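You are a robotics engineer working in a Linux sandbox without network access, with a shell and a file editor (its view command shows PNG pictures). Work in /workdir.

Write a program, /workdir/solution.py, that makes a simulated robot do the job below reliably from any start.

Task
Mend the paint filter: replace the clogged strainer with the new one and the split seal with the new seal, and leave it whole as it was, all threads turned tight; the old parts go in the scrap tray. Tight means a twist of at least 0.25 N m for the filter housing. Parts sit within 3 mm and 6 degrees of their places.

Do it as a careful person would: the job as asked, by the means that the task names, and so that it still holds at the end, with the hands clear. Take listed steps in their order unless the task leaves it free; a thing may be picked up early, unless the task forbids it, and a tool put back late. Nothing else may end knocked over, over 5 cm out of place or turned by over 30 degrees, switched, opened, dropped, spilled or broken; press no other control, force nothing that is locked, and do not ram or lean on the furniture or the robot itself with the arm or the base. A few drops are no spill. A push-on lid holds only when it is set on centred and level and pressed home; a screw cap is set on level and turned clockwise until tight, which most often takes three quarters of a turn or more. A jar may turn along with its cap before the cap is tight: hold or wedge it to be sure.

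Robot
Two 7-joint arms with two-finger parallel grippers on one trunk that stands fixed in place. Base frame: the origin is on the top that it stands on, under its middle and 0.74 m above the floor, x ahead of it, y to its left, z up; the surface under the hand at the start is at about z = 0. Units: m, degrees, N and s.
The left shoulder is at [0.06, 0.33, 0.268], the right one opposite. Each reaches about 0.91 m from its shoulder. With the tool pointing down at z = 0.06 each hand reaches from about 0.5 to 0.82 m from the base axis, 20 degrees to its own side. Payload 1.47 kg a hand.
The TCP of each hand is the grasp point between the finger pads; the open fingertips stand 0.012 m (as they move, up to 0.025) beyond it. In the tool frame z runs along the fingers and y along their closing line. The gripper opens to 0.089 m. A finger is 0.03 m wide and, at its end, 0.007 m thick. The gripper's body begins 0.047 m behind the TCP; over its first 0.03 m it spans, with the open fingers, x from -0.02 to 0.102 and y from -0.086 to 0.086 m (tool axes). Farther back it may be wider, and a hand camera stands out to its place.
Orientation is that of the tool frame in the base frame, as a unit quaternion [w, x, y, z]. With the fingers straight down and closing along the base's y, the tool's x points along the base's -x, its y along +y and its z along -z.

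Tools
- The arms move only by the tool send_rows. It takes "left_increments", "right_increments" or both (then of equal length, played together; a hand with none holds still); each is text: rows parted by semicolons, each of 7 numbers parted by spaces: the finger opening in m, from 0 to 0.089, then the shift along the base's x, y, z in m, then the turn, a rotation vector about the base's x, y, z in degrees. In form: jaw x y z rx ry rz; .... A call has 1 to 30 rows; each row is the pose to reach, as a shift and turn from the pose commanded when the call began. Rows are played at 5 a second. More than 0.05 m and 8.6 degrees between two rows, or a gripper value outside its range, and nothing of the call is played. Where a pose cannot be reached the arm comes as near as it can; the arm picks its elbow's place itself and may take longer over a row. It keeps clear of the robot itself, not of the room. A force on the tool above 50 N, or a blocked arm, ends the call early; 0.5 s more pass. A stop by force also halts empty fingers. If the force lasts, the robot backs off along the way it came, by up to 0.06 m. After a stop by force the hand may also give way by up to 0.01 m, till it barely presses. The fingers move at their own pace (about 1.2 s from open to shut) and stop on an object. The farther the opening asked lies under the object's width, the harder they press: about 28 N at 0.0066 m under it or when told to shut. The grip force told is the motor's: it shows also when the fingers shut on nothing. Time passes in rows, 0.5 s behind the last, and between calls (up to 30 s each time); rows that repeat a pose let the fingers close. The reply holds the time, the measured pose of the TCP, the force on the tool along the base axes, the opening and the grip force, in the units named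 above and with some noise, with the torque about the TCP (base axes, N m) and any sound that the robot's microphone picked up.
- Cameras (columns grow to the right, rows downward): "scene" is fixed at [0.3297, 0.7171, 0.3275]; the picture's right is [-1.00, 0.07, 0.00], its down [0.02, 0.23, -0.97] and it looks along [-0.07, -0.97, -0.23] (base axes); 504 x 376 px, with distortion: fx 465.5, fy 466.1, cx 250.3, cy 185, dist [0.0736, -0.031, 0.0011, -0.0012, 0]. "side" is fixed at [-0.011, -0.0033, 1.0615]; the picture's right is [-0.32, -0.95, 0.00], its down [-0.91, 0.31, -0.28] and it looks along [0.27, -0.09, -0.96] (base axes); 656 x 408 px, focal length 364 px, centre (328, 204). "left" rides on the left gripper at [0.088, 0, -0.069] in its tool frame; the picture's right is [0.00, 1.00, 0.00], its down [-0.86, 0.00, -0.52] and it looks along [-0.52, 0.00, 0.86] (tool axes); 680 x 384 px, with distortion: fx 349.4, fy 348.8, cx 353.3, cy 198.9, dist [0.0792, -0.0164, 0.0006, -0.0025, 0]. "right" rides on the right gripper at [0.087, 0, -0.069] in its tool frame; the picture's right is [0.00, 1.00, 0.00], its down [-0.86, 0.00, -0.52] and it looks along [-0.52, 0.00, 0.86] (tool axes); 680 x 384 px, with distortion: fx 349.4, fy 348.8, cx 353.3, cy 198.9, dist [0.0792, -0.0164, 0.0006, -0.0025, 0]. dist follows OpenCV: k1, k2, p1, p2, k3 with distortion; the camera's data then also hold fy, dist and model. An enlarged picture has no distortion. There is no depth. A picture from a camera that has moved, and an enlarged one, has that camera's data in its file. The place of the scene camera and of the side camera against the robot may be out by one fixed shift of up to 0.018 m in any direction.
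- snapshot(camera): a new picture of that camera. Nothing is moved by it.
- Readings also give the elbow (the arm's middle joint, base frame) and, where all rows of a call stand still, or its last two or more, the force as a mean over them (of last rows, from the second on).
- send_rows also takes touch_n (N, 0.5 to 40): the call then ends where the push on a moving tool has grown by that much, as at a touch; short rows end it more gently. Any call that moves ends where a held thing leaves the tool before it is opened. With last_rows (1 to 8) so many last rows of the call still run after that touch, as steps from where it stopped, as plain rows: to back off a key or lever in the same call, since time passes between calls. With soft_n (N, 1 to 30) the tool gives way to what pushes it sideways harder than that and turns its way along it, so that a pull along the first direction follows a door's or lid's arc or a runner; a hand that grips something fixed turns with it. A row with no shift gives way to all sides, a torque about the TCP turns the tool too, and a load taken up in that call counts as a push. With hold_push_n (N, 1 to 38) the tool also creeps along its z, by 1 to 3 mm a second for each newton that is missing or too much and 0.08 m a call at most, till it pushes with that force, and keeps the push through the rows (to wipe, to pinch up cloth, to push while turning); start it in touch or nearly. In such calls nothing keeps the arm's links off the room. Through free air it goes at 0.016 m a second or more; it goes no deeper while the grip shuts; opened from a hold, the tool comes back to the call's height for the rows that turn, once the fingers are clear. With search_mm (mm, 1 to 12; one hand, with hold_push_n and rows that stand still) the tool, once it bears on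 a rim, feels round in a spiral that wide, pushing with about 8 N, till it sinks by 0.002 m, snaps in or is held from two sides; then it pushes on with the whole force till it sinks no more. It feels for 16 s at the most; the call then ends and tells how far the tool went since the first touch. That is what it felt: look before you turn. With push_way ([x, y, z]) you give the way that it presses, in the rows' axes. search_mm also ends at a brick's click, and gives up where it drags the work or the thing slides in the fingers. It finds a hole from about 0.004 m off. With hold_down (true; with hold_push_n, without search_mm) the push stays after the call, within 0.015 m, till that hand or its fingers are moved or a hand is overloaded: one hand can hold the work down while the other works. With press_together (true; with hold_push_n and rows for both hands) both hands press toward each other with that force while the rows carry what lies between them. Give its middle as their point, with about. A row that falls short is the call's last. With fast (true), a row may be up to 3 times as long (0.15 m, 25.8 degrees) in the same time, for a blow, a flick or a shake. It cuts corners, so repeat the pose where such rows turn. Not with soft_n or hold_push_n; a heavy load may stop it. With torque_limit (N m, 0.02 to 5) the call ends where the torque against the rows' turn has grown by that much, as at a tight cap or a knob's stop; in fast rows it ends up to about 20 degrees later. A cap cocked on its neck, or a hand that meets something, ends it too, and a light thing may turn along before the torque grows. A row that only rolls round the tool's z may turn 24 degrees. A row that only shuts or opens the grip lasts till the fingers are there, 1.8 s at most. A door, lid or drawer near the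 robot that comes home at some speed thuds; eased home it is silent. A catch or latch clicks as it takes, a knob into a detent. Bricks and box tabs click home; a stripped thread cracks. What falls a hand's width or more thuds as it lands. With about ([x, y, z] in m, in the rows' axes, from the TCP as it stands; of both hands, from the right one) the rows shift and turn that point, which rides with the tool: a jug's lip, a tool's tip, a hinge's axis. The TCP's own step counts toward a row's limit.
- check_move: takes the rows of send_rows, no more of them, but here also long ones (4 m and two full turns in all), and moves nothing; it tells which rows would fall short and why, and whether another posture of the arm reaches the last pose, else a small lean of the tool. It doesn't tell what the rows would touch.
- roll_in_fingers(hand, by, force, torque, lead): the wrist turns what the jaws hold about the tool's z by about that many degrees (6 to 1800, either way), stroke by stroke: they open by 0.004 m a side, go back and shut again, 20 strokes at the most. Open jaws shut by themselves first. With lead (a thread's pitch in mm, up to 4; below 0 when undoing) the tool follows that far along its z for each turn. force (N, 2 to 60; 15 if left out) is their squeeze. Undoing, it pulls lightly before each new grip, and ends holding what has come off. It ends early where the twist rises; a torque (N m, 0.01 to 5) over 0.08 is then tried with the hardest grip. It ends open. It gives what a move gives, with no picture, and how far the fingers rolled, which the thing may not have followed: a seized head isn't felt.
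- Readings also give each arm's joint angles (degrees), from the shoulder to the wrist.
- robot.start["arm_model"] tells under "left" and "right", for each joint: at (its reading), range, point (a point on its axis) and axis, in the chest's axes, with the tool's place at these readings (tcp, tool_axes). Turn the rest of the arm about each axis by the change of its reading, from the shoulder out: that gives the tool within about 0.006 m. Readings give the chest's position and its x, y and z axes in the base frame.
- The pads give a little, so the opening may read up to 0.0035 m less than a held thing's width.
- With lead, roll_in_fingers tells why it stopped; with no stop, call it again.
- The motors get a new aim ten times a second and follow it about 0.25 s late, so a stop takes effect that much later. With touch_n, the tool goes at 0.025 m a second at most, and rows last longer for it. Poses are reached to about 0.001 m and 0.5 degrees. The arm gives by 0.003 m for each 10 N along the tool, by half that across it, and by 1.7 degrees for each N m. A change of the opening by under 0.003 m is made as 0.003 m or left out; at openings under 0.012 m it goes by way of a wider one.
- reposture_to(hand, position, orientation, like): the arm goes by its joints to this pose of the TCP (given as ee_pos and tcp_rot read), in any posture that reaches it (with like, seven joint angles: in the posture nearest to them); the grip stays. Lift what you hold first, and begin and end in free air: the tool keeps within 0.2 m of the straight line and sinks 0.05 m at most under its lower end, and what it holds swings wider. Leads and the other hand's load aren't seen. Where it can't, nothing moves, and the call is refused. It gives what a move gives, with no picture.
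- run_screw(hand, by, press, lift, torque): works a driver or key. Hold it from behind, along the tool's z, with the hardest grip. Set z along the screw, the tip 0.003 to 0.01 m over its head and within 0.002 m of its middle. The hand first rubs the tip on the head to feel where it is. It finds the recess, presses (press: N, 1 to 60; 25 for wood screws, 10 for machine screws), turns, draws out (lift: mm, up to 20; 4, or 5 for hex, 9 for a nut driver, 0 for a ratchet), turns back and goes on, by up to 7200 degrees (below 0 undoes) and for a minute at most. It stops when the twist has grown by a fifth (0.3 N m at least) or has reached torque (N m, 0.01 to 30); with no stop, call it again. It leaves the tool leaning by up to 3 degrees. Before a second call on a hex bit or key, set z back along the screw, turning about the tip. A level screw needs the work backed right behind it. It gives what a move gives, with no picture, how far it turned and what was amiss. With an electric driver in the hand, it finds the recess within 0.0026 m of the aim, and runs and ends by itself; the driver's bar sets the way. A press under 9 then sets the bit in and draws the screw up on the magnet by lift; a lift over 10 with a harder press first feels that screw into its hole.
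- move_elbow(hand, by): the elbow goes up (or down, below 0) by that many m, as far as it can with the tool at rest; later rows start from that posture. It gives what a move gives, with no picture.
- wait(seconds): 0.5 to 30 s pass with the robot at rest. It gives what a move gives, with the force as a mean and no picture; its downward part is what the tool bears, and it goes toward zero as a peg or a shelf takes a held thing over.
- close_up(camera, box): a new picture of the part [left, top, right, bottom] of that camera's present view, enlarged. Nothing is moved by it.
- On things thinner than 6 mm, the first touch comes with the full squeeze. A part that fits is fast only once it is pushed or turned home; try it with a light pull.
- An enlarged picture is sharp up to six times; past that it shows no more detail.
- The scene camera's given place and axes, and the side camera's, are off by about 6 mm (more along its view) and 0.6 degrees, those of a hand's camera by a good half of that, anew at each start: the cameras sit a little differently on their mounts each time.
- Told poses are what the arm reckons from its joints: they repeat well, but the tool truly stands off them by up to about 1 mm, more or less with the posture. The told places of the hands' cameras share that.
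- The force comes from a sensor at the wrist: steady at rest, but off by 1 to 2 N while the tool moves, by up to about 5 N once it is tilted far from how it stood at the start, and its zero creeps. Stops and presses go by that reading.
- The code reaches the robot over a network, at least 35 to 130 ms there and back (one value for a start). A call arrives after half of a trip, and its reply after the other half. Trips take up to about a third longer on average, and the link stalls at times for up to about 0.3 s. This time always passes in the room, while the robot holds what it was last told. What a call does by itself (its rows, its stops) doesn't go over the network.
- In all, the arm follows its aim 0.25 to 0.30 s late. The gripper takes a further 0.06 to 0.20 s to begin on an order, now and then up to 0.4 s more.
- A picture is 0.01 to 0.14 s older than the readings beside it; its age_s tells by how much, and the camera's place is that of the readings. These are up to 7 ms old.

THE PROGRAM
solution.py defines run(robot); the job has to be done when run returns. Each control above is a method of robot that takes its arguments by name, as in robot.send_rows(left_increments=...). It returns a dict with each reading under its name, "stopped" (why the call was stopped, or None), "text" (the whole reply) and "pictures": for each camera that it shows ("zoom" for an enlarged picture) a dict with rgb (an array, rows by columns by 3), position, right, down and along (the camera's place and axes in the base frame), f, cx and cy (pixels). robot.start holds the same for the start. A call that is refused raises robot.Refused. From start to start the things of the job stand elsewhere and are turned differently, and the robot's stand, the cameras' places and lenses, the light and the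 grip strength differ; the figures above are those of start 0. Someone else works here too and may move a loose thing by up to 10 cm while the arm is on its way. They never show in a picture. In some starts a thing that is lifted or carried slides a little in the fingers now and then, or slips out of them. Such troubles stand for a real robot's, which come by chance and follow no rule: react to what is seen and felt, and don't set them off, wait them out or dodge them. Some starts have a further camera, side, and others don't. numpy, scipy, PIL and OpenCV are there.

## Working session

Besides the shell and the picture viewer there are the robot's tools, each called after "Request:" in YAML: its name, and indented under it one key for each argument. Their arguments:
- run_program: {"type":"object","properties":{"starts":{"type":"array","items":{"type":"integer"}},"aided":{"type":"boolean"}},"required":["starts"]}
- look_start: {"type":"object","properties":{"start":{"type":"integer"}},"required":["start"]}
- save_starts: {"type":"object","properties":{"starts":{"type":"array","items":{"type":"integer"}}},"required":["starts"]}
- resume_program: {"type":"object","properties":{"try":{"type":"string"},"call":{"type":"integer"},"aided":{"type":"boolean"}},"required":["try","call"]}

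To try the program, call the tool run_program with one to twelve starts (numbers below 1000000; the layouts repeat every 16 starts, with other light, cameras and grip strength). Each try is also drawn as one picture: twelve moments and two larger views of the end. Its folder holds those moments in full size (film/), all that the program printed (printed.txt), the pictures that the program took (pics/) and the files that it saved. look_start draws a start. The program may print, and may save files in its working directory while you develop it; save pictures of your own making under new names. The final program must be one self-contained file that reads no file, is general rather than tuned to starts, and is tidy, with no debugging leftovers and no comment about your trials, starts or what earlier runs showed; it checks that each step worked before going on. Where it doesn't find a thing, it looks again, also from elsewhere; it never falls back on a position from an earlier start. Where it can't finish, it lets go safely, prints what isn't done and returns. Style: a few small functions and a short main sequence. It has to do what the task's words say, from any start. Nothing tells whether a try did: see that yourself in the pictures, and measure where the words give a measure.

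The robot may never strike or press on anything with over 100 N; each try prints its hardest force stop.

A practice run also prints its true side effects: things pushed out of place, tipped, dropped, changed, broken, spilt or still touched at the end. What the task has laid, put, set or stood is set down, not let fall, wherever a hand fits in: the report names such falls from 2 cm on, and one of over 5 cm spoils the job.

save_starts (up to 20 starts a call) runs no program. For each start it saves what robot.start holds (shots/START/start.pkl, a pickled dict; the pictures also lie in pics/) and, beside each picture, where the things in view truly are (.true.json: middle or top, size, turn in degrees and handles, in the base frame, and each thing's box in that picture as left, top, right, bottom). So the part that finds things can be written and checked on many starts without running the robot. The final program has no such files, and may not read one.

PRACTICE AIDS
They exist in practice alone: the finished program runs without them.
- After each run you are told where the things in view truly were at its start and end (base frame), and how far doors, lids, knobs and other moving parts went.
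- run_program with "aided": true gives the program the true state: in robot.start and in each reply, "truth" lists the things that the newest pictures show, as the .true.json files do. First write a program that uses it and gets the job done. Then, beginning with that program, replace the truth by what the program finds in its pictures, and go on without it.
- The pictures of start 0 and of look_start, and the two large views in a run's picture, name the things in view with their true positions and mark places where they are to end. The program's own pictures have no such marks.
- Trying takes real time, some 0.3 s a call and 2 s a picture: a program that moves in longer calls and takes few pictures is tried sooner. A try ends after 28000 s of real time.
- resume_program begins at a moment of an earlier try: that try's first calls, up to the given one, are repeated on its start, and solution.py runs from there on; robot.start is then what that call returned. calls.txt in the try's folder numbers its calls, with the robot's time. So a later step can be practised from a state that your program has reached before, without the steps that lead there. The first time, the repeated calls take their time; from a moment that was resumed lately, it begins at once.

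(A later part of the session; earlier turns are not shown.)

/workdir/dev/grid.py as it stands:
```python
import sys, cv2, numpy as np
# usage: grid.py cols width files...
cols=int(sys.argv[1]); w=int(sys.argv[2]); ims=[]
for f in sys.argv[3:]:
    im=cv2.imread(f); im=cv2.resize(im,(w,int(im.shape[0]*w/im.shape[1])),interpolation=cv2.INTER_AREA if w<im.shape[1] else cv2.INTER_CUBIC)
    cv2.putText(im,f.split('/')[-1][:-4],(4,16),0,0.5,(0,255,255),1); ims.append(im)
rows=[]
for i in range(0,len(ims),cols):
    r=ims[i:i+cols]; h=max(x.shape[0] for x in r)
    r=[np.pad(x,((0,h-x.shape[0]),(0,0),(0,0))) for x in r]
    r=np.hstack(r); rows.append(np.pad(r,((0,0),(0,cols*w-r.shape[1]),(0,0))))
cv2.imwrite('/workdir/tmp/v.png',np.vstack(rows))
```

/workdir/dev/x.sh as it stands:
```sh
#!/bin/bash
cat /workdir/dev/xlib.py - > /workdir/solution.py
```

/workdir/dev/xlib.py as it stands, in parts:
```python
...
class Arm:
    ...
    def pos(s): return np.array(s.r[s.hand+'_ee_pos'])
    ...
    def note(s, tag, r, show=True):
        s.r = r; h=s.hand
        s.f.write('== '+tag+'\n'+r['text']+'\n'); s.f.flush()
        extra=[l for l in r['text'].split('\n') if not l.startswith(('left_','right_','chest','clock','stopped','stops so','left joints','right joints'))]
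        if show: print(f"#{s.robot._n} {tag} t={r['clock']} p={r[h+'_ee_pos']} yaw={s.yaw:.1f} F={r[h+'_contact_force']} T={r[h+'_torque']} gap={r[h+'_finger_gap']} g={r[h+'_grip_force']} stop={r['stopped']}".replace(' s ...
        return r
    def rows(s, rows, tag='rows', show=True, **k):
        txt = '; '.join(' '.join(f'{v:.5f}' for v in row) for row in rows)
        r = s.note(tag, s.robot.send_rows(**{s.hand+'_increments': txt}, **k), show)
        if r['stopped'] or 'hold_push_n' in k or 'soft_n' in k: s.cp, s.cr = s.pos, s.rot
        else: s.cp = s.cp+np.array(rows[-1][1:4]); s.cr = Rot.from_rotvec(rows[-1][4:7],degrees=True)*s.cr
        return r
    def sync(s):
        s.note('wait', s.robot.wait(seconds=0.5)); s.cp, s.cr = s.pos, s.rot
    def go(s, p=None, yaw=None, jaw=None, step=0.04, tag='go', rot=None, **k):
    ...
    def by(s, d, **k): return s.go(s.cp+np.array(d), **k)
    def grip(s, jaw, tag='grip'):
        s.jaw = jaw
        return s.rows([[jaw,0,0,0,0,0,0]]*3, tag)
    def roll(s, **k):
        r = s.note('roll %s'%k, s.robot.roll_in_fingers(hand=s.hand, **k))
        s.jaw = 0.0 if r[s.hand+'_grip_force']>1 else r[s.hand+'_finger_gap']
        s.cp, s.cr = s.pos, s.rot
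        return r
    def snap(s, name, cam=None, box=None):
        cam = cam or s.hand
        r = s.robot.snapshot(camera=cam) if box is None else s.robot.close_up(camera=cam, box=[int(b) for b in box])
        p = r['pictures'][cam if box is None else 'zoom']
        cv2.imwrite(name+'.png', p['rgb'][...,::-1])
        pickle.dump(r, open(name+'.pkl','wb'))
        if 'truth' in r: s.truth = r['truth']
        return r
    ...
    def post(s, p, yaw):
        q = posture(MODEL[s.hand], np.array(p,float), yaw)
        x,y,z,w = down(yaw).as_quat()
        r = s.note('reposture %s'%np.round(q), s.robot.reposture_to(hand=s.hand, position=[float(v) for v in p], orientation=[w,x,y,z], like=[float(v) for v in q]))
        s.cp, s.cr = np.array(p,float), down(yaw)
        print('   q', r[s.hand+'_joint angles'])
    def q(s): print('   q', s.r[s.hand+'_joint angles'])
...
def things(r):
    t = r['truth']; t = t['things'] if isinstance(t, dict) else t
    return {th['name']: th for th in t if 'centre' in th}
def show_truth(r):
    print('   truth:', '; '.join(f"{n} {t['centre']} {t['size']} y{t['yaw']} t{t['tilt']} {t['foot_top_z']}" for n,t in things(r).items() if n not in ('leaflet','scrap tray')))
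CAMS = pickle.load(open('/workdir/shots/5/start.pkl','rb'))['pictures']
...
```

View /workdir/tmp/v.png

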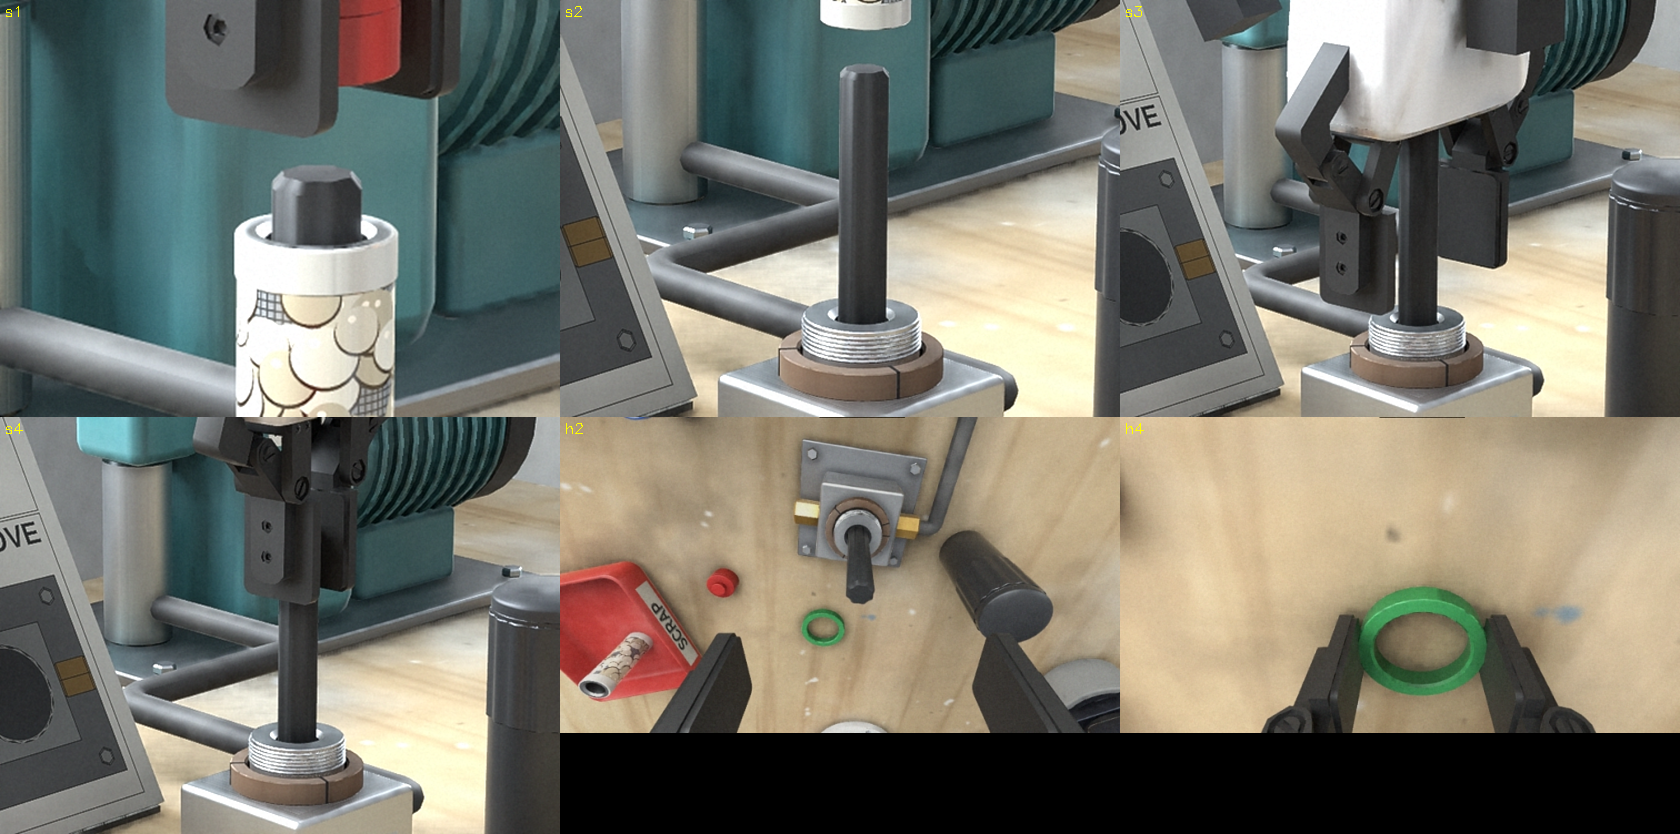

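```bash
cd /workdir; python3 - <<'E'
s=open('dev/xlib.py').read()
s=s.replace("""    print('   truth:', '; '.join(f"{n} {t['centre']} {t['size']} y{t['yaw']} t{t['tilt']} {t['foot_top_z']}" for n,t in things(r).items() if n not in ('leaflet','scrap tray')))""",
"""    print('   truth:', '; '.join(f"{n} {t['centre']} y{t['yaw']} t{t['tilt']}" for n,t in things(r).items() if any(k in n for k in only)))""").replace("def show_truth(r):","def show_truth(r, only=('seal','strainer','filter')):")
s=s.replace(""".replace(' stop=None','')""",""".replace(' stop=None','').replace('the force on the tool changed by as much as was asked','TOUCH').replace("; the commanded pose now lies on the row's line, as far along as the tool got",'')""")
open('dev/xlib.py','w').write(s)
E
dev/x.sh <<'E'
def run(robot):
    a = Arm(robot,'left'); a.cams = CAMS
    c = np.array([0.3745,0.092]); Y=143
    a.sync()
    assert abs(a.pos[2]-0.154)<0.003 and a.r['left_grip_force']>10
    a.by([0,0,0.03], step=0.01); a.snap('core_in_hand')
    P=[0.48,0.25]
    a.go([*P,0.185]); a.go([*P,0.10]); a.go([*P,0.085], step=0.002, touch_n=2)
    a.grip(0.04); a.by([0,0,0.06]); show_truth(a.snap('h1'),['core'])
    a.go([*c,0.16], jaw=0.066); a.snap('h2'); a.go([*c,0.0745]); a.grip(0)
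    a.by([0,0,0.03], step=0.005, touch_n=6); a.snap('old_seal_in_hand')
    a.go([*c,0.15]); a.go([0.36,0.2,0.15]); a.go([0.44,0.43,0.15]); a.go([0.44,0.43,0.035]); a.go([0.44,0.43,0.02], step=0.002, touch_n=2)
    a.grip(0.062); a.by([0,0,0.13])
    s=[0.2815,0.211]
    a.go([*s,0.15], jaw=0.07); a.go([*s,0.0238]); a.grip(0); a.by([0,0,0.1]); a.go([*c,0.12]); a.go([*c,0.098]); a.snap('h3')
    a.go([*c,0.07], step=0.002, touch_n=2)
    a.grip(0.062); a.by([0,0,0.08]); show_truth(a.snap('h4'),['seal'])
    a.go([*P,0.155], jaw=0.04); a.go([*P,0.094]); a.grip(0); a.by([0,0,0.085]); a.go([*c,0.179]); a.go([*c,0.17])
    a.go([*c,0.14], step=0.002, touch_n=2)
    a.grip(0.04); a.by([0,0,0.05]); show_truth(a.snap('h5'),['core'])
    s=[0.528,0.148]
    a.go([*s,0.2], Y-90, jaw=0.05); a.go([*s,0.065]); a.grip(0); a.by([0,0,0.165]); a.go([*c,0.23], Y); a.snap('h6')
    a.go([*c,0.18], step=0.002, touch_n=2); a.go([*c,0.128], step=0.003, touch_n=2)
    a.grip(0.05); a.by([0,0,0.07]); show_truth(a.snap('h7'),['strainer'])
    s=[0.398,0.255]
    a.go([*s,0.2], jaw=0.05); a.go([*s,0.027]); a.grip(0); a.by([0,0,0.16]); a.go([*c,0.187]); a.snap('h8')
    a.go([*c,0.16], step=0.002, touch_n=2)
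    a.grip(0.05); a.by([0,0,0.05]); show_truth(a.snap('h9'),['retainer'])
    s=[0.27,0.0303]
    a.go([*s,0.21], jaw=0.07); a.go([*s,0.088]); a.grip(0); a.by([0,0,0.175]); a.go([*c,0.265]); a.snap('h10')
    a.go([*c,0.18], step=0.004, touch_n=3); a.go([*c,0.145], step=0.002, touch_n=4)
    show_truth(a.snap('h11'),['housing'])
E
```

```text
(no output)
```

Request:
resume_program:
  try: "007_start5"
  call: 56
  aided: true

```text
start 5: the program ran to its end; ended at 302 s after 73 calls; force stops 0; side effects: pf bowl is still touched; picture: runs/008_start5/film.png
truly, at the start (base frame, m): new seal middle [0.282, 0.211, 0.005], turned -27.0 degrees; new strainer middle [0.528, 0.148, 0.035], turned -92.0 degrees; filter housing middle [0.375, 0.092, 0.117], turned -135.0 degrees; split seal middle [0.375, 0.092, 0.056], turned -135.0 degrees; scrap tray top [0.424, 0.398, 0.004], turned -25.0 degrees; scrap tray middle [0.424, 0.398, 0.018], turned -25.0 degrees
truly, at the end (base frame, m): filter core middle [0.375, 0.092, 0.104], turned -137.0 degrees; new seal middle [0.376, 0.093, 0.056], turned -16.0 degrees; new strainer middle [0.374, 0.092, 0.106], turned -2.0 degrees; filter housing middle [0.375, 0.092, 0.121], turned -142.0 degrees; clogged strainer middle [0.398, 0.472, 0.035], turned 47.0 degrees; split seal middle [0.446, 0.434, 0.009], turned -141.0 degrees; scrap tray top [0.429, 0.405, 0.004], turned -25.0 degrees; leaflet middle [0.645, 0.071, 0.133], turned -134.0 degrees; scrap tray middle [0.429, 0.405, 0.018], turned -25.0 degrees
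] T=[0.1, -0.01, -0.01] gap=0.0264 g=27.7  
#52 go t=266.7 p=[0.3747, 0.0922, 0.1364] yaw=142.6 F=[0.0, -0.3, 0.3] T=[0.02, -0.02, 0.0] gap=0.0264 g=27.8 stop=stopped in row 17 (left hand): TOUCH  
#53 grip t=268.6 p=[0.3747, 0.0922, 0.1363] yaw=142.6 F=[-0.1, -0.2, -0.1] T=[0.04, -0.01, -0.01] gap=0.05 g=0.1  [-0.02, -0.23, -0.11]
#54 go t=269.6 p=[0.3743, 0.0922, 0.2059] yaw=142.6 F=[0.2, -0.4, -0.3] T=[0.07, 0.02, -0.01] gap=0.05 g=0.0  
   truth: new strainer [0.374, 0.092, 0.106] y-2.0 t0; clogged strainer [0.398, 0.472, 0.035] y47.0 t53
#56 go t=271.6 p=[0.3979, 0.2554, 0.1995] yaw=142.8 F=[0.1, -0.3, -0.3] T=[0.04, 0.01, -0.01] gap=0.05 g=0.1  
#57 go t=273.2 p=[0.3978, 0.2549, 0.0268] yaw=142.8 F=[0.0, 0.0, -0.1] T=[0.0, -0.01, -0.01] gap=0.05 g=0.1  
#58 grip t=275.1 p=[0.3974, 0.255, 0.0267] yaw=142.8 F=[-0.2, 0.1, 0.0] T=[-0.02, -0.02, -0.01] gap=0.0276 g=28.3  [-0.14, 0.05, -0.05]
#59 go t=276.6 p=[0.3974, 0.2553, 0.1864] yaw=142.8 F=[0.1, -0.5, -0.3] T=[0.08, 0.02, -0.01] gap=0.0276 g=28.2  
#60 go t=278.4 p=[0.3745, 0.091, 0.1867] yaw=142.8 F=[0.0, -0.3, -0.4] T=[0.04, 0.0, -0.01] gap=0.0276 g=27.8  
#62 go t=281.6 p=[0.3748, 0.0916, 0.1677] yaw=142.8 F=[0.0, -0.3, 0.2] T=[0.04, 0.0, -0.01] gap=0.0276 g=27.8 stop=stopped in row 12 (left hand): TOUCH  
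#63 grip t=283.2 p=[0.3748, 0.0916, 0.1677] yaw=142.8 F=[0.0, -0.3, -0.2] T=[0.04, 0.0, 0.0] gap=0.0496 g=0.0  [0.06, -0.32, -0.21]
#64 go t=284.3 p=[0.3738, 0.0919, 0.2176] yaw=142.8 F=[0.1, -0.4, -0.3] T=[0.07, 0.01, -0.01] gap=0.0496 g=0.1  
   truth: filter retainer [0.375, 0.091, 0.152] y-137.0 t0
#66 go t=285.9 p=[0.269, 0.0307, 0.2093] yaw=142.8 F=[-0.1, -0.4, 0.0] T=[0.05, -0.01, -0.01] gap=0.0696 g=0.0  
#67 go t=287.4 p=[0.2693, 0.0302, 0.0874] yaw=142.8 F=[0.1, -0.4, -0.1] T=[0.05, 0.02, -0.01] gap=0.0696 g=0.1  
#68 grip t=289.8 p=[0.2695, 0.0304, 0.0876] yaw=142.8 F=[0.5, -0.1, -0.2] T=[0.03, 0.04, -0.01] gap=0.0484 g=28.0  [0.29, -0.18, 0.04]
#69 go t=291.5 p=[0.269, 0.0316, 0.2622] yaw=142.8 F=[0.0, -0.6, -3.0] T=[0.1, 0.0, -0.01] gap=0.0484 g=27.5  
#70 go t=293.0 p=[0.3744, 0.0927, 0.265] yaw=142.9 F=[0.1, -0.4, -3.0] T=[0.06, 0.02, -0.01] gap=0.0484 g=28.1  
#72 go t=298.2 p=[0.3738, 0.0922, 0.18] yaw=142.8 F=[-0.2, -0.6, -2.9] T=[0.1, -0.03, -0.01] gap=0.0484 g=27.4  
#73 go t=302.0 p=[0.3741, 0.0925, 0.1526] yaw=142.8 F=[0.9, -0.9, -2.8] T=[0.11, 0.04, 0.0] gap=0.0484 g=27.1 stop=stopped in row 16 (left hand): TOUCH  
   truth: filter housing [0.375, 0.092, 0.121] y-142.0 t0
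```

```bash
cd /workdir/runs/008_start5; grep -E "truth|stop=" printed.txt | head -20| cut -c1-190; python3 ../../dev/grid.py 3 560 core_in_hand.png h1.png old_seal_in_hand.png h3.png h4.png h6.png h7.png h8.png h11.png; tail -2 calls.txt
```

```text
#7 go t=194.2 p=[0.4806, 0.25, 0.0942] yaw=143.0 F=[-0.2, 0.0, 0.1] T=[0.01, -0.04, 0.0] gap=0.0156 g=27.8 stop=stopped in row 6 (left hand): TOUCH  
   truth: filter core [0.482, 0.25, 0.048] y-136.0 t0
#21 go t=212.7 p=[0.4479, 0.4399, 0.0537] yaw=144.7 F=[-1.0, -1.5, 3.0] T=[0.1, -0.01, 0.03] gap=0.0512 g=26.8 stop=stopped in row 3 (left hand): TOUCH  
#31 go t=227.6 p=[0.3742, 0.093, 0.0946] yaw=144.9 F=[0.2, -0.3, -0.4] T=[0.04, 0.02, -0.01] gap=0.0512 g=27.1 stop=stopped in row 3 (left hand): TOUCH  
   truth: new seal [0.376, 0.093, 0.056] y-16.0 t0; split seal [0.446, 0.434, 0.009] y-141.0 t0
#41 go t=242.4 p=[0.3747, 0.0919, 0.1647] yaw=144.9 F=[0.0, -0.1, 0.4] T=[0.03, 0.0, 0.0] gap=0.016 g=27.3 stop=stopped in row 5 (left hand): TOUCH  
   truth: filter core [0.376, 0.093, 0.104] y-137.0 t1
#52 go t=266.7 p=[0.3747, 0.0922, 0.1364] yaw=142.6 F=[0.0, -0.3, 0.3] T=[0.02, -0.02, 0.0] gap=0.0264 g=27.8 stop=stopped in row 17 (left hand): TOUCH  
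   truth: new strainer [0.374, 0.092, 0.106] y-2.0 t0; clogged strainer [0.398, 0.472, 0.035] y47.0 t53
#62 go t=281.6 p=[0.3748, 0.0916, 0.1677] yaw=142.8 F=[0.0, -0.3, 0.2] T=[0.04, 0.0, -0.01] gap=0.0276 g=27.8 stop=stopped in row 12 (left hand): TOUCH  
   truth: filter retainer [0.375, 0.091, 0.152] y-137.0 t0
#73 go t=302.0 p=[0.3741, 0.0925, 0.1526] yaw=142.8 F=[0.9, -0.9, -2.8] T=[0.11, 0.04, 0.0] gap=0.0484 g=27.1 stop=stopped in row 16 (left hand): TOUCH  
   truth: filter housing [0.375, 0.092, 0.121] y-142.0 t0
128 302.0 s send_rows
129 302.1 s snapshot
```

View /workdir/tmp/v.png

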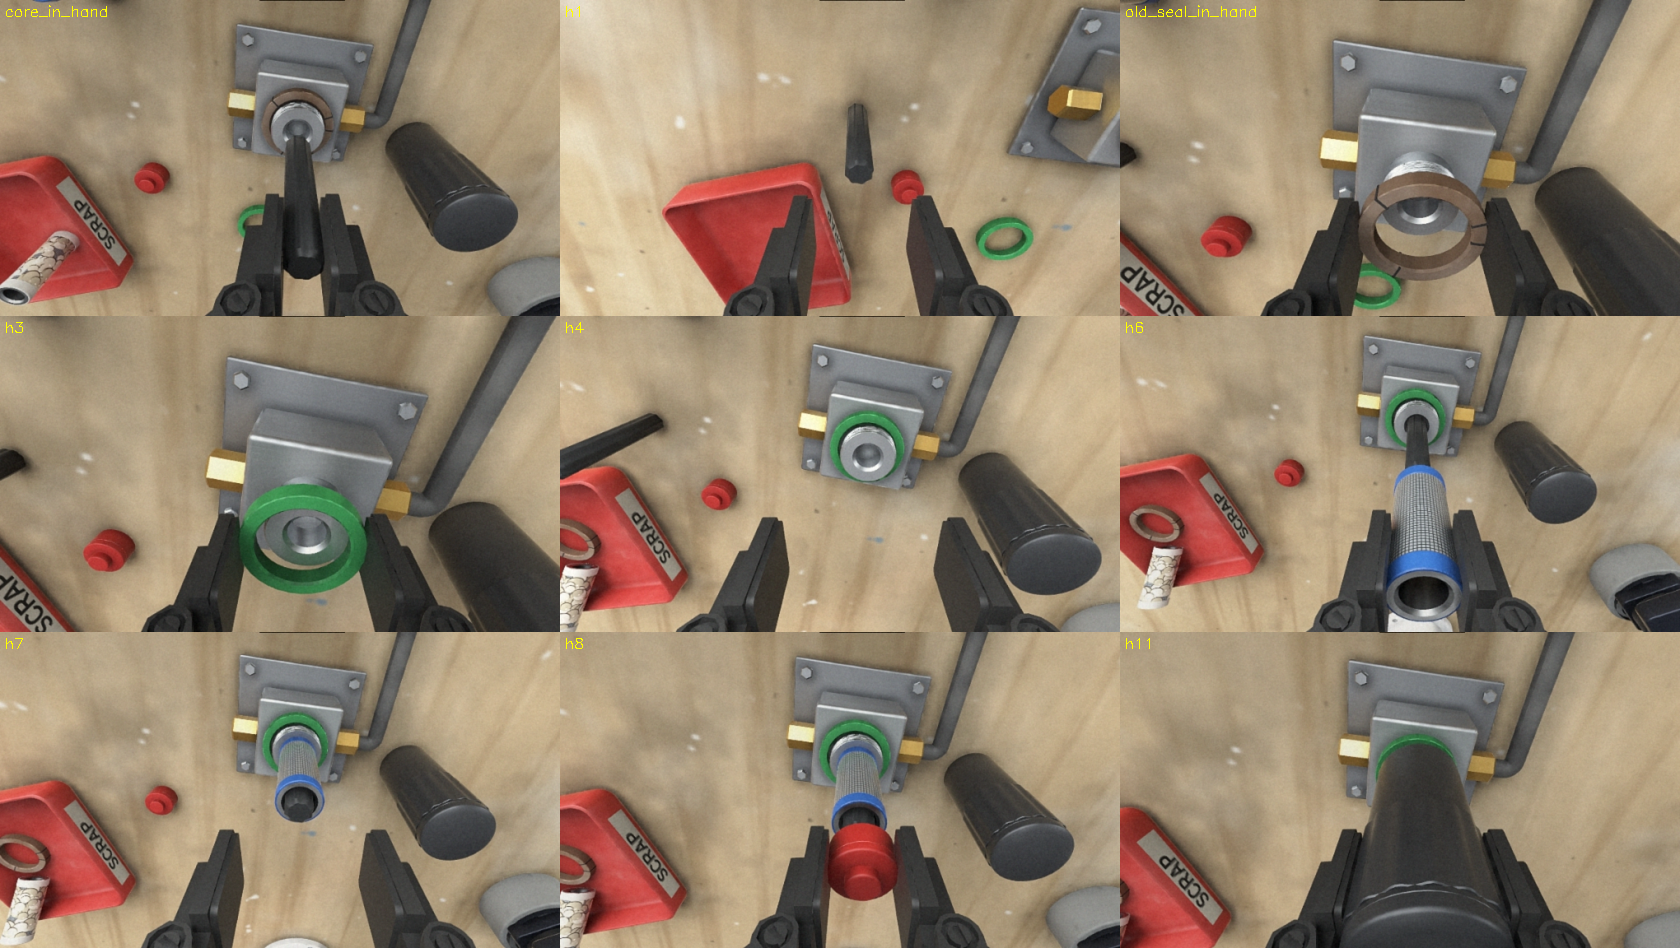

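```bash
cd /workdir; dev/x.sh <<'E'
def run(robot):
    a = Arm(robot,'left'); a.cams = CAMS
    a.sync(); a.q()
    assert abs(a.pos[2]-0.152)<0.003 and a.r['left_grip_force']>10
    for i in range(4):
        r=a.roll(by=720, lead=1.5, torque=0.4, force=30); a.q()
        show_truth(a.snap('h%d'%i),['housing'])
        if r['stopped']: break
    a.sync()
    a.grip(0.0)
    for i in range(4):
        a.rows([[0,0,0,0,0,0,-1*(k+1)] for k in range(8)], torque_limit=0.2*(i+1))
        a.sync()
    show_truth(a.snap('h9'),['housing'])
    a.grip(0.07)
E
```

```text
(no output)
```

Request:
resume_program:
  try: "008_start5"
  call: 129
  aided: true

```text
start 5: the program crashed; ended at 305 s after 1 calls; force stops 3, the hardest at 50 N; side effects: none; picture: runs/009_start5/film.png
truly, at the start (base frame, m): new seal middle [0.282, 0.211, 0.005], turned -27.0 degrees; new strainer middle [0.528, 0.148, 0.035], turned -92.0 degrees; filter housing middle [0.375, 0.092, 0.117], turned -135.0 degrees; split seal middle [0.375, 0.092, 0.056], turned -135.0 degrees; scrap tray top [0.424, 0.398, 0.004], turned -25.0 degrees; scrap tray middle [0.424, 0.398, 0.018], turned -25.0 degrees
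truly, at the end (base frame, m): filter core middle [0.484, 0.197, 0.008], turned -178.0 degrees; new seal middle [0.284, 0.21, 0.005], turned -26.0 degrees; new strainer middle [0.209, 0.06, 0.013], turned -79.0 degrees; filter retainer middle [0.192, -0.161, 0.014], turned 64.0 degrees; filter housing middle [0.255, 0.01, 0.057], turned -122.0 degrees; clogged strainer middle [0.401, 0.399, 0.039], turned -144.0 degrees; split seal middle [0.44, 0.43, 0.009], turned -136.0 degrees; scrap tray top [0.424, 0.398, 0.004], turned -25.0 degrees; leaflet middle [0.645, 0.071, 0.133], turned -134.0 degrees; scrap tray middle [0.424, 0.398, 0.018], turned -25.0 degrees
#2 wait t=305.0 p=[0.3664, 0.0822, 0.0958] yaw=140.9 F=[-0.1, -0.2, -0.2] T=[0.03, -0.02, -0.01] gap=0.0 g=21.1  [-0.16, -0.2, -0.1]
   q [16.1, -0.8, 21.4, 141.7, 6.1, 40.7, -6.2]
Traceback (most recent call last):
  File "solution.py", line 100, in run
    assert abs(a.pos[2]-0.152)<0.003 and a.r['left_grip_force']>10
           ^^^^^^^^^^^^^^^^^^^^^^^^^^^^^^^^^^^^^^^^^^^^^^^^^^^^^^^
AssertionError
```

```bash
cd /workdir; dev/x.sh <<'E'
def run(robot):
    a = Arm(robot,'left'); a.cams = CAMS
    c = np.array([0.375,0.092])
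    b = Arm(robot,'right'); b.post([0.25,-0.55,0.35],130)
    Y=143
    a.post([*c,0.30], Y)
    a.go([*c,0.20], Y); a.note('wait', robot.wait(seconds=1))
    for d in (0.0003,0.0003,0.0003,0.0003,-0.0003,-0.0003,-0.0003,-0.0003):
        a.by([d,0,0], tag='cmd %s'%np.round(a.cp+[d,0,0],4))
    a.go([*c,0.150], Y-100)
    a.grip(0.0)
    def turn(deg, **k):
        n=int(np.ceil(abs(deg)/k.pop('per',12)))
        return a.rows([[a.jaw,0,0,0,0,0,deg*(i+1)/n] for i in range(n)], 'turn %s'%deg, **k)
    for i in range(4): turn(3)
    turn(20); turn(168); a.grip(0.062); turn(-200, per=24); a.grip(0)
    show_truth(a.snap('h1'),['housing'])
    turn(-60, per=6, torque_limit=0.3)
    turn(60, per=12); turn(200); a.grip(0.062); turn(-200, per=24); a.grip(0)
    show_truth(a.snap('h2'),['housing'])
    a.grip(0.07); a.go([*c,0.152], Y); 
    for i in range(3):
        r=a.roll(by=720, lead=1.5, torque=0.4, force=30); a.q()
        show_truth(a.snap('h3'),['housing'])
        if r['stopped']: break
    a.sync()
    a.grip(0.0)
    for i in range(3):
        turn(-8, per=0.5, torque_limit=0.3*(i+1))
    show_truth(a.snap('h9'),['housing'])
    a.grip(0.07)
E
```

```text
(no output)
```

Request:
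run_program:
  starts: [5]
  aided: true

```text
start 5: the program ran to its end; ended at 110 s after 42 calls; force stops 0; side effects: none; picture: runs/010_start5/film.png
truly, at the start (base frame, m): new seal middle [0.282, 0.211, 0.005], turned -27.0 degrees; new strainer middle [0.528, 0.148, 0.035], turned -92.0 degrees; filter housing middle [0.375, 0.092, 0.117], turned -135.0 degrees; split seal middle [0.375, 0.092, 0.056], turned -135.0 degrees; scrap tray top [0.424, 0.398, 0.004], turned -25.0 degrees; scrap tray middle [0.424, 0.398, 0.018], turned -25.0 degrees
truly, at the end (base frame, m): new seal middle [0.282, 0.211, 0.005], turned -27.0 degrees; new strainer middle [0.528, 0.148, 0.035], turned -92.0 degrees; filter housing middle [0.375, 0.092, 0.117], turned -142.0 degrees; split seal middle [0.375, 0.092, 0.055], turned -135.0 degrees; scrap tray top [0.424, 0.398, 0.004], turned -25.0 degrees; leaflet middle [0.645, 0.071, 0.133], turned -134.0 degrees; scrap tray middle [0.424, 0.398, 0.018], turned -25.0 degrees
 filter housing [0.375, 0.092, 0.118] y65.0 t0
#26 turn -60 t=40.1 p=[0.3745, 0.0923, 0.1494] yaw=-16.9 F=[-2.9, -0.8, -0.2] T=[0.24, -0.05, 0.04] gap=0.0492 g=27.7  
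#27 turn 60 t=41.8 p=[0.3745, 0.0922, 0.1496] yaw=42.7 F=[-4.6, 1.0, 0.8] T=[-0.18, -0.05, -0.02] gap=0.0492 g=27.8  
#28 turn 200 t=45.9 p=[0.3746, 0.0927, 0.1505] yaw=-117.1 F=[-1.6, 0.8, 2.0] T=[0.09, 0.04, 0.02] gap=0.0492 g=27.5  
#29 grip t=47.3 p=[0.3746, 0.0927, 0.1505] yaw=-117.1 F=[-0.1, -0.2, -0.1] T=[0.02, -0.02, 0.0] gap=0.062 g=0.0  [-0.13, -0.15, -0.02]
#30 turn -200 t=49.9 p=[0.3749, 0.0923, 0.1503] yaw=43.1 F=[0.2, -0.2, -0.2] T=[0.02, 0.03, -0.01] gap=0.062 g=0.0  
#31 grip t=51.8 p=[0.3747, 0.0926, 0.1503] yaw=42.8 F=[0.5, -0.3, -0.2] T=[-0.23, -0.39, -0.01] gap=0.0488 g=27.6  [-0.21, 0.13, 0.24]
   truth: filter housing [0.375, 0.092, 0.119] y-95.0 t0
#33 grip t=53.8 p=[0.3747, 0.0926, 0.1502] yaw=42.8 F=[-0.1, -0.2, -0.2] T=[0.03, 0.0, 0.0] gap=0.0696 g=0.1  [-0.07, -0.08, -0.17]
#34 go t=57.0 p=[0.3746, 0.0921, 0.1519] yaw=143.2 F=[0.0, -0.1, -0.1] T=[0.02, 0.01, 0.0] gap=0.0696 g=0.0  
#35 roll {'by': 720, 'lead': 1.5, 'torque': 0.4, 'force': 30} t=97.6 p=[0.3749, 0.0919, 0.1505] yaw=145.3 F=[-0.1, -0.1, -0.4] T=[0.01, -0.01, 0.0] gap=0.0752 g=0.1 stop=the twist at the wrist rose to the torque asked for fingers rolled: 416.0 | strokes: 5 [0.09, -0.2, -0.43]
   q [24.7, -8.3, 12.3, 139.5, 2.3, 48.7, 0.6]
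   truth: filter housing [0.375, 0.092, 0.117] y-140.0 t0
#37 wait t=98.8 p=[0.3749, 0.0919, 0.1505] yaw=145.3 F=[0.0, -0.2, -0.4] T=[0.02, -0.01, 0.0] gap=0.0752 g=0.0  [-0.04, -0.21, -0.44]
#38 grip t=100.9 p=[0.375, 0.0918, 0.1505] yaw=145.3 F=[-0.2, -0.2, 0.1] T=[0.13, 0.1, 0.04] gap=0.0492 g=27.1  [-0.06, -0.18, -0.25]
#39 turn -8 t=102.1 p=[0.375, 0.0918, 0.1505] yaw=145.2 F=[0.2, -0.2, -0.3] T=[-0.02, 0.07, -0.04] gap=0.0492 g=27.9 stop=stopped in row 3 (left hand): the torque grew by the amount asked  
#40 turn -8 t=103.6 p=[0.375, 0.0918, 0.1505] yaw=145.0 F=[0.2, -0.3, -0.4] T=[-0.06, -0.08, 0.03] gap=0.0488 g=27.3 stop=stopped in row 4 (left hand): the torque grew by the amount asked  
#41 turn -8 t=107.7 p=[0.3753, 0.0915, 0.1505] yaw=141.9 F=[0.0, 0.0, 0.7] T=[0.22, 0.11, 0.02] gap=0.0488 g=27.9 stop=stopped in row 10 (left hand): the torque grew by the amount asked  
   truth: filter housing [0.375, 0.092, 0.117] y-142.0 t0
#43 grip t=109.5 p=[0.3753, 0.0915, 0.1505] yaw=141.9 F=[0.1, -0.1, -0.2] T=[0.02, 0.01, -0.01] gap=0.0704 g=0.1  [0.06, -0.21, -0.17]
```

```bash
cd /workdir/runs/010_start5; head -24 printed.txt | cut -c1-200
```

```text
#2 reposture [-49. -36.   0. 129.   0.  87.   1.] t=3.4 p=[0.2493, -0.5499, 0.3504] yaw=130.1 F=[-0.6, -0.3, 0.5] T=[0.05, -0.1, 0.0] gap=0.0888 g=0.1  
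   q [-49.5, -36.5, 0.2, 129.0, 0.1, 87.3, 0.6]
#3 reposture [ 37. -16.   0. 122.   0.  74.   0.] t=7.2 p=[0.3744, 0.0914, 0.2996] yaw=143.0 F=[-0.1, 0.0, -0.1] T=[-0.01, -0.01, 0.0] gap=0.0888 g=0.0  
   q [35.5, -16.3, 1.6, 121.9, 0.4, 74.4, -0.1]
#4 go t=8.5 p=[0.3752, 0.0922, 0.2003] yaw=143.1 F=[0.1, -0.1, 0.1] T=[0.01, 0.01, 0.0] gap=0.0888 g=0.1  
#5 wait t=10.1 p=[0.375, 0.0924, 0.2005] yaw=143.1 F=[0.2, 0.0, -0.2] T=[0.0, 0.03, 0.0] gap=0.0888 g=0.1  [0.2, 0.07, -0.2]
#6 cmd [0.3753 0.092  0.2   ] t=11.0 p=[0.375, 0.0924, 0.2005] yaw=143.1 F=[0.1, 0.1, -0.2] T=[-0.01, 0.02, 0.0] gap=0.0888 g=0.1  
#7 cmd [0.3756 0.092  0.2   ] t=11.9 p=[0.376, 0.0925, 0.2003] yaw=143.1 F=[0.2, 0.0, -0.3] T=[-0.01, 0.03, 0.0] gap=0.0888 g=0.0  
#8 cmd [0.3759 0.092  0.2   ] t=12.7 p=[0.3757, 0.0923, 0.2002] yaw=143.1 F=[0.3, 0.0, -0.4] T=[0.0, 0.04, 0.0] gap=0.0888 g=0.0  
#9 cmd [0.3762 0.092  0.2   ] t=13.6 p=[0.3757, 0.0923, 0.2002] yaw=143.1 F=[0.3, -0.1, -0.4] T=[0.01, 0.04, 0.0] gap=0.0888 g=0.1  
#10 cmd [0.3759 0.092  0.2   ] t=14.5 p=[0.3757, 0.0923, 0.2002] yaw=143.1 F=[0.3, 0.0, -0.4] T=[0.0, 0.04, 0.0] gap=0.0888 g=0.0  
#11 cmd [0.3756 0.092  0.2   ] t=15.4 p=[0.3757, 0.0923, 0.2002] yaw=143.1 F=[0.3, 0.0, -0.4] T=[0.0, 0.04, 0.0] gap=0.0888 g=0.1  
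#12 cmd [0.3753 0.092  0.2   ] t=16.2 p=[0.3757, 0.0923, 0.2002] yaw=143.1 F=[0.3, 0.0, -0.4] T=[0.0, 0.05, 0.0] gap=0.0888 g=0.1  
#13 cmd [0.375 0.092 0.2  ] t=17.1 p=[0.3747, 0.0922, 0.1999] yaw=143.1 F=[0.3, 0.1, -0.3] T=[-0.01, 0.05, 0.0] gap=0.0888 g=0.0  
#14 go t=20.4 p=[0.375, 0.0919, 0.1501] yaw=43.1 F=[0.3, 0.0, 0.0] T=[-0.01, 0.05, 0.0] gap=0.0888 g=0.1  
#15 grip t=22.4 p=[0.3744, 0.092, 0.1501] yaw=43.1 F=[-0.6, 0.6, 0.7] T=[-0.03, 0.05, -0.01] gap=0.05 g=27.8  [0.19, 0.14, 0.27]
#16 turn 3 t=23.3 p=[0.3744, 0.092, 0.1501] yaw=45.3 F=[0.3, 0.0, 0.0] T=[-0.26, -0.31, -0.27] gap=0.05 g=27.7  
#17 turn 3 t=24.2 p=[0.3744, 0.092, 0.15] yaw=48.7 F=[-2.8, 0.5, 2.2] T=[0.26, 0.36, -0.18] gap=0.05 g=27.5  
#18 turn 3 t=25.1 p=[0.3744, 0.092, 0.15] yaw=51.8 F=[0.8, -1.1, -0.1] T=[0.16, 0.21, -0.12] gap=0.05 g=27.9  
#19 turn 3 t=26.0 p=[0.3744, 0.092, 0.15] yaw=54.9 F=[0.2, -0.2, 0.4] T=[0.18, 0.33, -0.02] gap=0.05 g=27.9  
#20 turn 20 t=27.1 p=[0.3744, 0.092, 0.1501] yaw=75.0 F=[0.0, -0.2, 1.1] T=[0.12, 0.45, -0.01] gap=0.05 g=27.4  
#21 turn 168 t=30.6 p=[0.3747, 0.0923, 0.1508] yaw=-116.8 F=[-1.9, 1.1, 4.5] T=[0.07, 0.26, -0.04] gap=0.05 g=27.7  
#22 grip t=32.9 p=[0.3747, 0.0923, 0.1507] yaw=-116.9 F=[0.1, 0.1, -0.1] T=[-0.02, 0.02, 0.0] gap=0.0616 g=0.1  [0.13, 0.08, -0.03]
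#23 turn -200 t=35.4 p=[0.3751, 0.0916, 0.1497] yaw=42.8 F=[0.3, 0.2, -0.4] T=[-0.03, 0.05, -0.01] gap=0.0616 g=0.0  
```

```bash
cd /workdir; cat > tmp/lay.py <<'E'
import pickle, json, numpy as np, glob
L={}
for i in range(16):
    T={}
    for f in glob.glob(f'shots/{i}/pics/*.true.json'):
        for th in json.load(open(f))['things']:
            if 'centre' in th: T[th['name']]=th
    L[i]=T
    s=pickle.load(open(f'shots/{i}/start.pkl','rb'))
    d=lambda n,sy: round(float(np.hypot(T[n]['centre'][0]-0.06,T[n]['centre'][1]-0.33*sy)),2) if n in T else None
    N=['filter housing','new seal','new strainer','scrap tray']
    lf=T.get('leaflet'); tr=T.get('scrap tray')
    print(i,'L',[d(n,1) for n in N],'R',[d(n,-1) for n in N],'leaf',lf and (lf['centre'],lf['size'],lf['yaw'],lf['tilt']),'tray',tr and (tr['centre'][:2],tr['yaw']), 'J7', s['left_joint angles'][6], s['right_joint angles'][6])
pickle.dump(L,open('tmp/layouts.pkl','wb'))
E
python3 tmp/lay.py; python3 dev/grid.py 2 760 shots/1/pics/000_scene.png shots/1/pics/000_side.png shots/1/pics/000_left.png shots/1/pics/000_right.png
```

```text
0 L [0.58, 0.46, 0.61, 0.23] R [0.22, 0.23, 0.3, 0.46] leaf ([0.538, 0.039, 0.133], [0.42, 0.193, 0.265], -93.0, 0) tray ([0.16, 0.12], -90.0) J7 -130.2 145.6
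1 L [0.58, 0.65, 0.44, 0.41] R [0.64, 0.59, 0.44, 0.34] leaf None tray ([0.23, -0.04], 0.0) J7 -141.7 -140.2
2 L [0.39, 0.4, 0.44, 0.5] R [0.53, 0.74, 0.66, 0.88] leaf None tray ([0.551, 0.396], -135.0) J7 148.3 -137.1
3 L [0.58, 0.46, 0.43, None] R [0.22, 0.34, 0.26, None] leaf ([0.496, -0.028, 0.133], [0.42, 0.193, 0.265], -89.0, 0) tray None J7 -134.1 145.4
4 L [0.39, 0.48, 0.38, 0.32] R [0.53, 0.68, 0.63, 0.78] leaf ([0.715, 0.08, 0.133], [0.42, 0.193, 0.265], -120.0, 0) tray ([0.38, 0.379], -35.0) J7 -140.5 -134.1
5 L [0.39, 0.25, 0.5, 0.37] R [0.53, 0.58, 0.67, 0.81] leaf None tray ([0.424, 0.398], -25.0) J7 146.0 -127.3
6 L [0.58, 0.54, 0.5, 0.23] R [0.22, 0.17, 0.4, 0.46] leaf ([0.533, -0.11, 0.133], [0.42, 0.193, 0.265], -81.0, 0) tray ([0.16, 0.12], -90.0) J7 -129.3 146.1
7 L [0.39, 0.33, 0.52, 0.5] R [0.53, 0.62, 0.52, 0.88] leaf None tray ([0.551, 0.396], -135.0) J7 -154.0 -139.5
8 L [0.39, 0.5, 0.37, None] R [0.53, 0.52, 0.7, None] leaf None tray None J7 -145.2 -131.8
9 L [0.54, 0.41, 0.48, None] R [0.6, 0.57, 0.54, None] leaf ([0.402, 0.332, 0.133], [0.42, 0.193, 0.265], -3.0, 0) tray None J7 -140.2 -142.2
10 L [0.58, 0.4, 0.58, None] R [0.22, 0.34, 0.29, None] leaf ([0.509, -0.142, 0.133], [0.42, 0.193, 0.265], -85.0, 0) tray None J7 -128.9 145.2
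11 L [0.57, 0.43, 0.64, None] R [0.4, 0.5, 0.33, None] leaf ([0.465, 0.2, 0.133], [0.42, 0.193, 0.265], -50.0, 0) tray None J7 -137.8 -136.0
12 L [0.55, 0.45, 0.57, 0.31] R [0.29, 0.4, 0.36, 0.38] leaf ([0.517, 0.075, 0.133], [0.42, 0.193, 0.265], -86.0, 0) tray ([0.154, 0.035], -7.0) J7 -132.3 -137.9
13 L [0.58, 0.43, 0.66, 0.55] R [0.64, 0.48, 0.62, 0.39] leaf ([0.488, 0.335, 0.133], [0.42, 0.193, 0.265], -3.0, 0) tray ([0.385, -0.113], -24.0) J7 -140.5 -141.2
14 L [0.54, 0.53, 0.58, None] R [0.6, 0.69, 0.31, None] leaf ([0.421, 0.341, 0.133], [0.42, 0.193, 0.265], -1.0, 0) tray None J7 -140.5 -141.4
15 L [0.5, 0.38, 0.42, None] R [0.56, 0.49, 0.6, None] leaf ([0.358, 0.327, 0.133], [0.42, 0.193, 0.265], 5.0, 0) tray None J7 -139.5 -151.3
```

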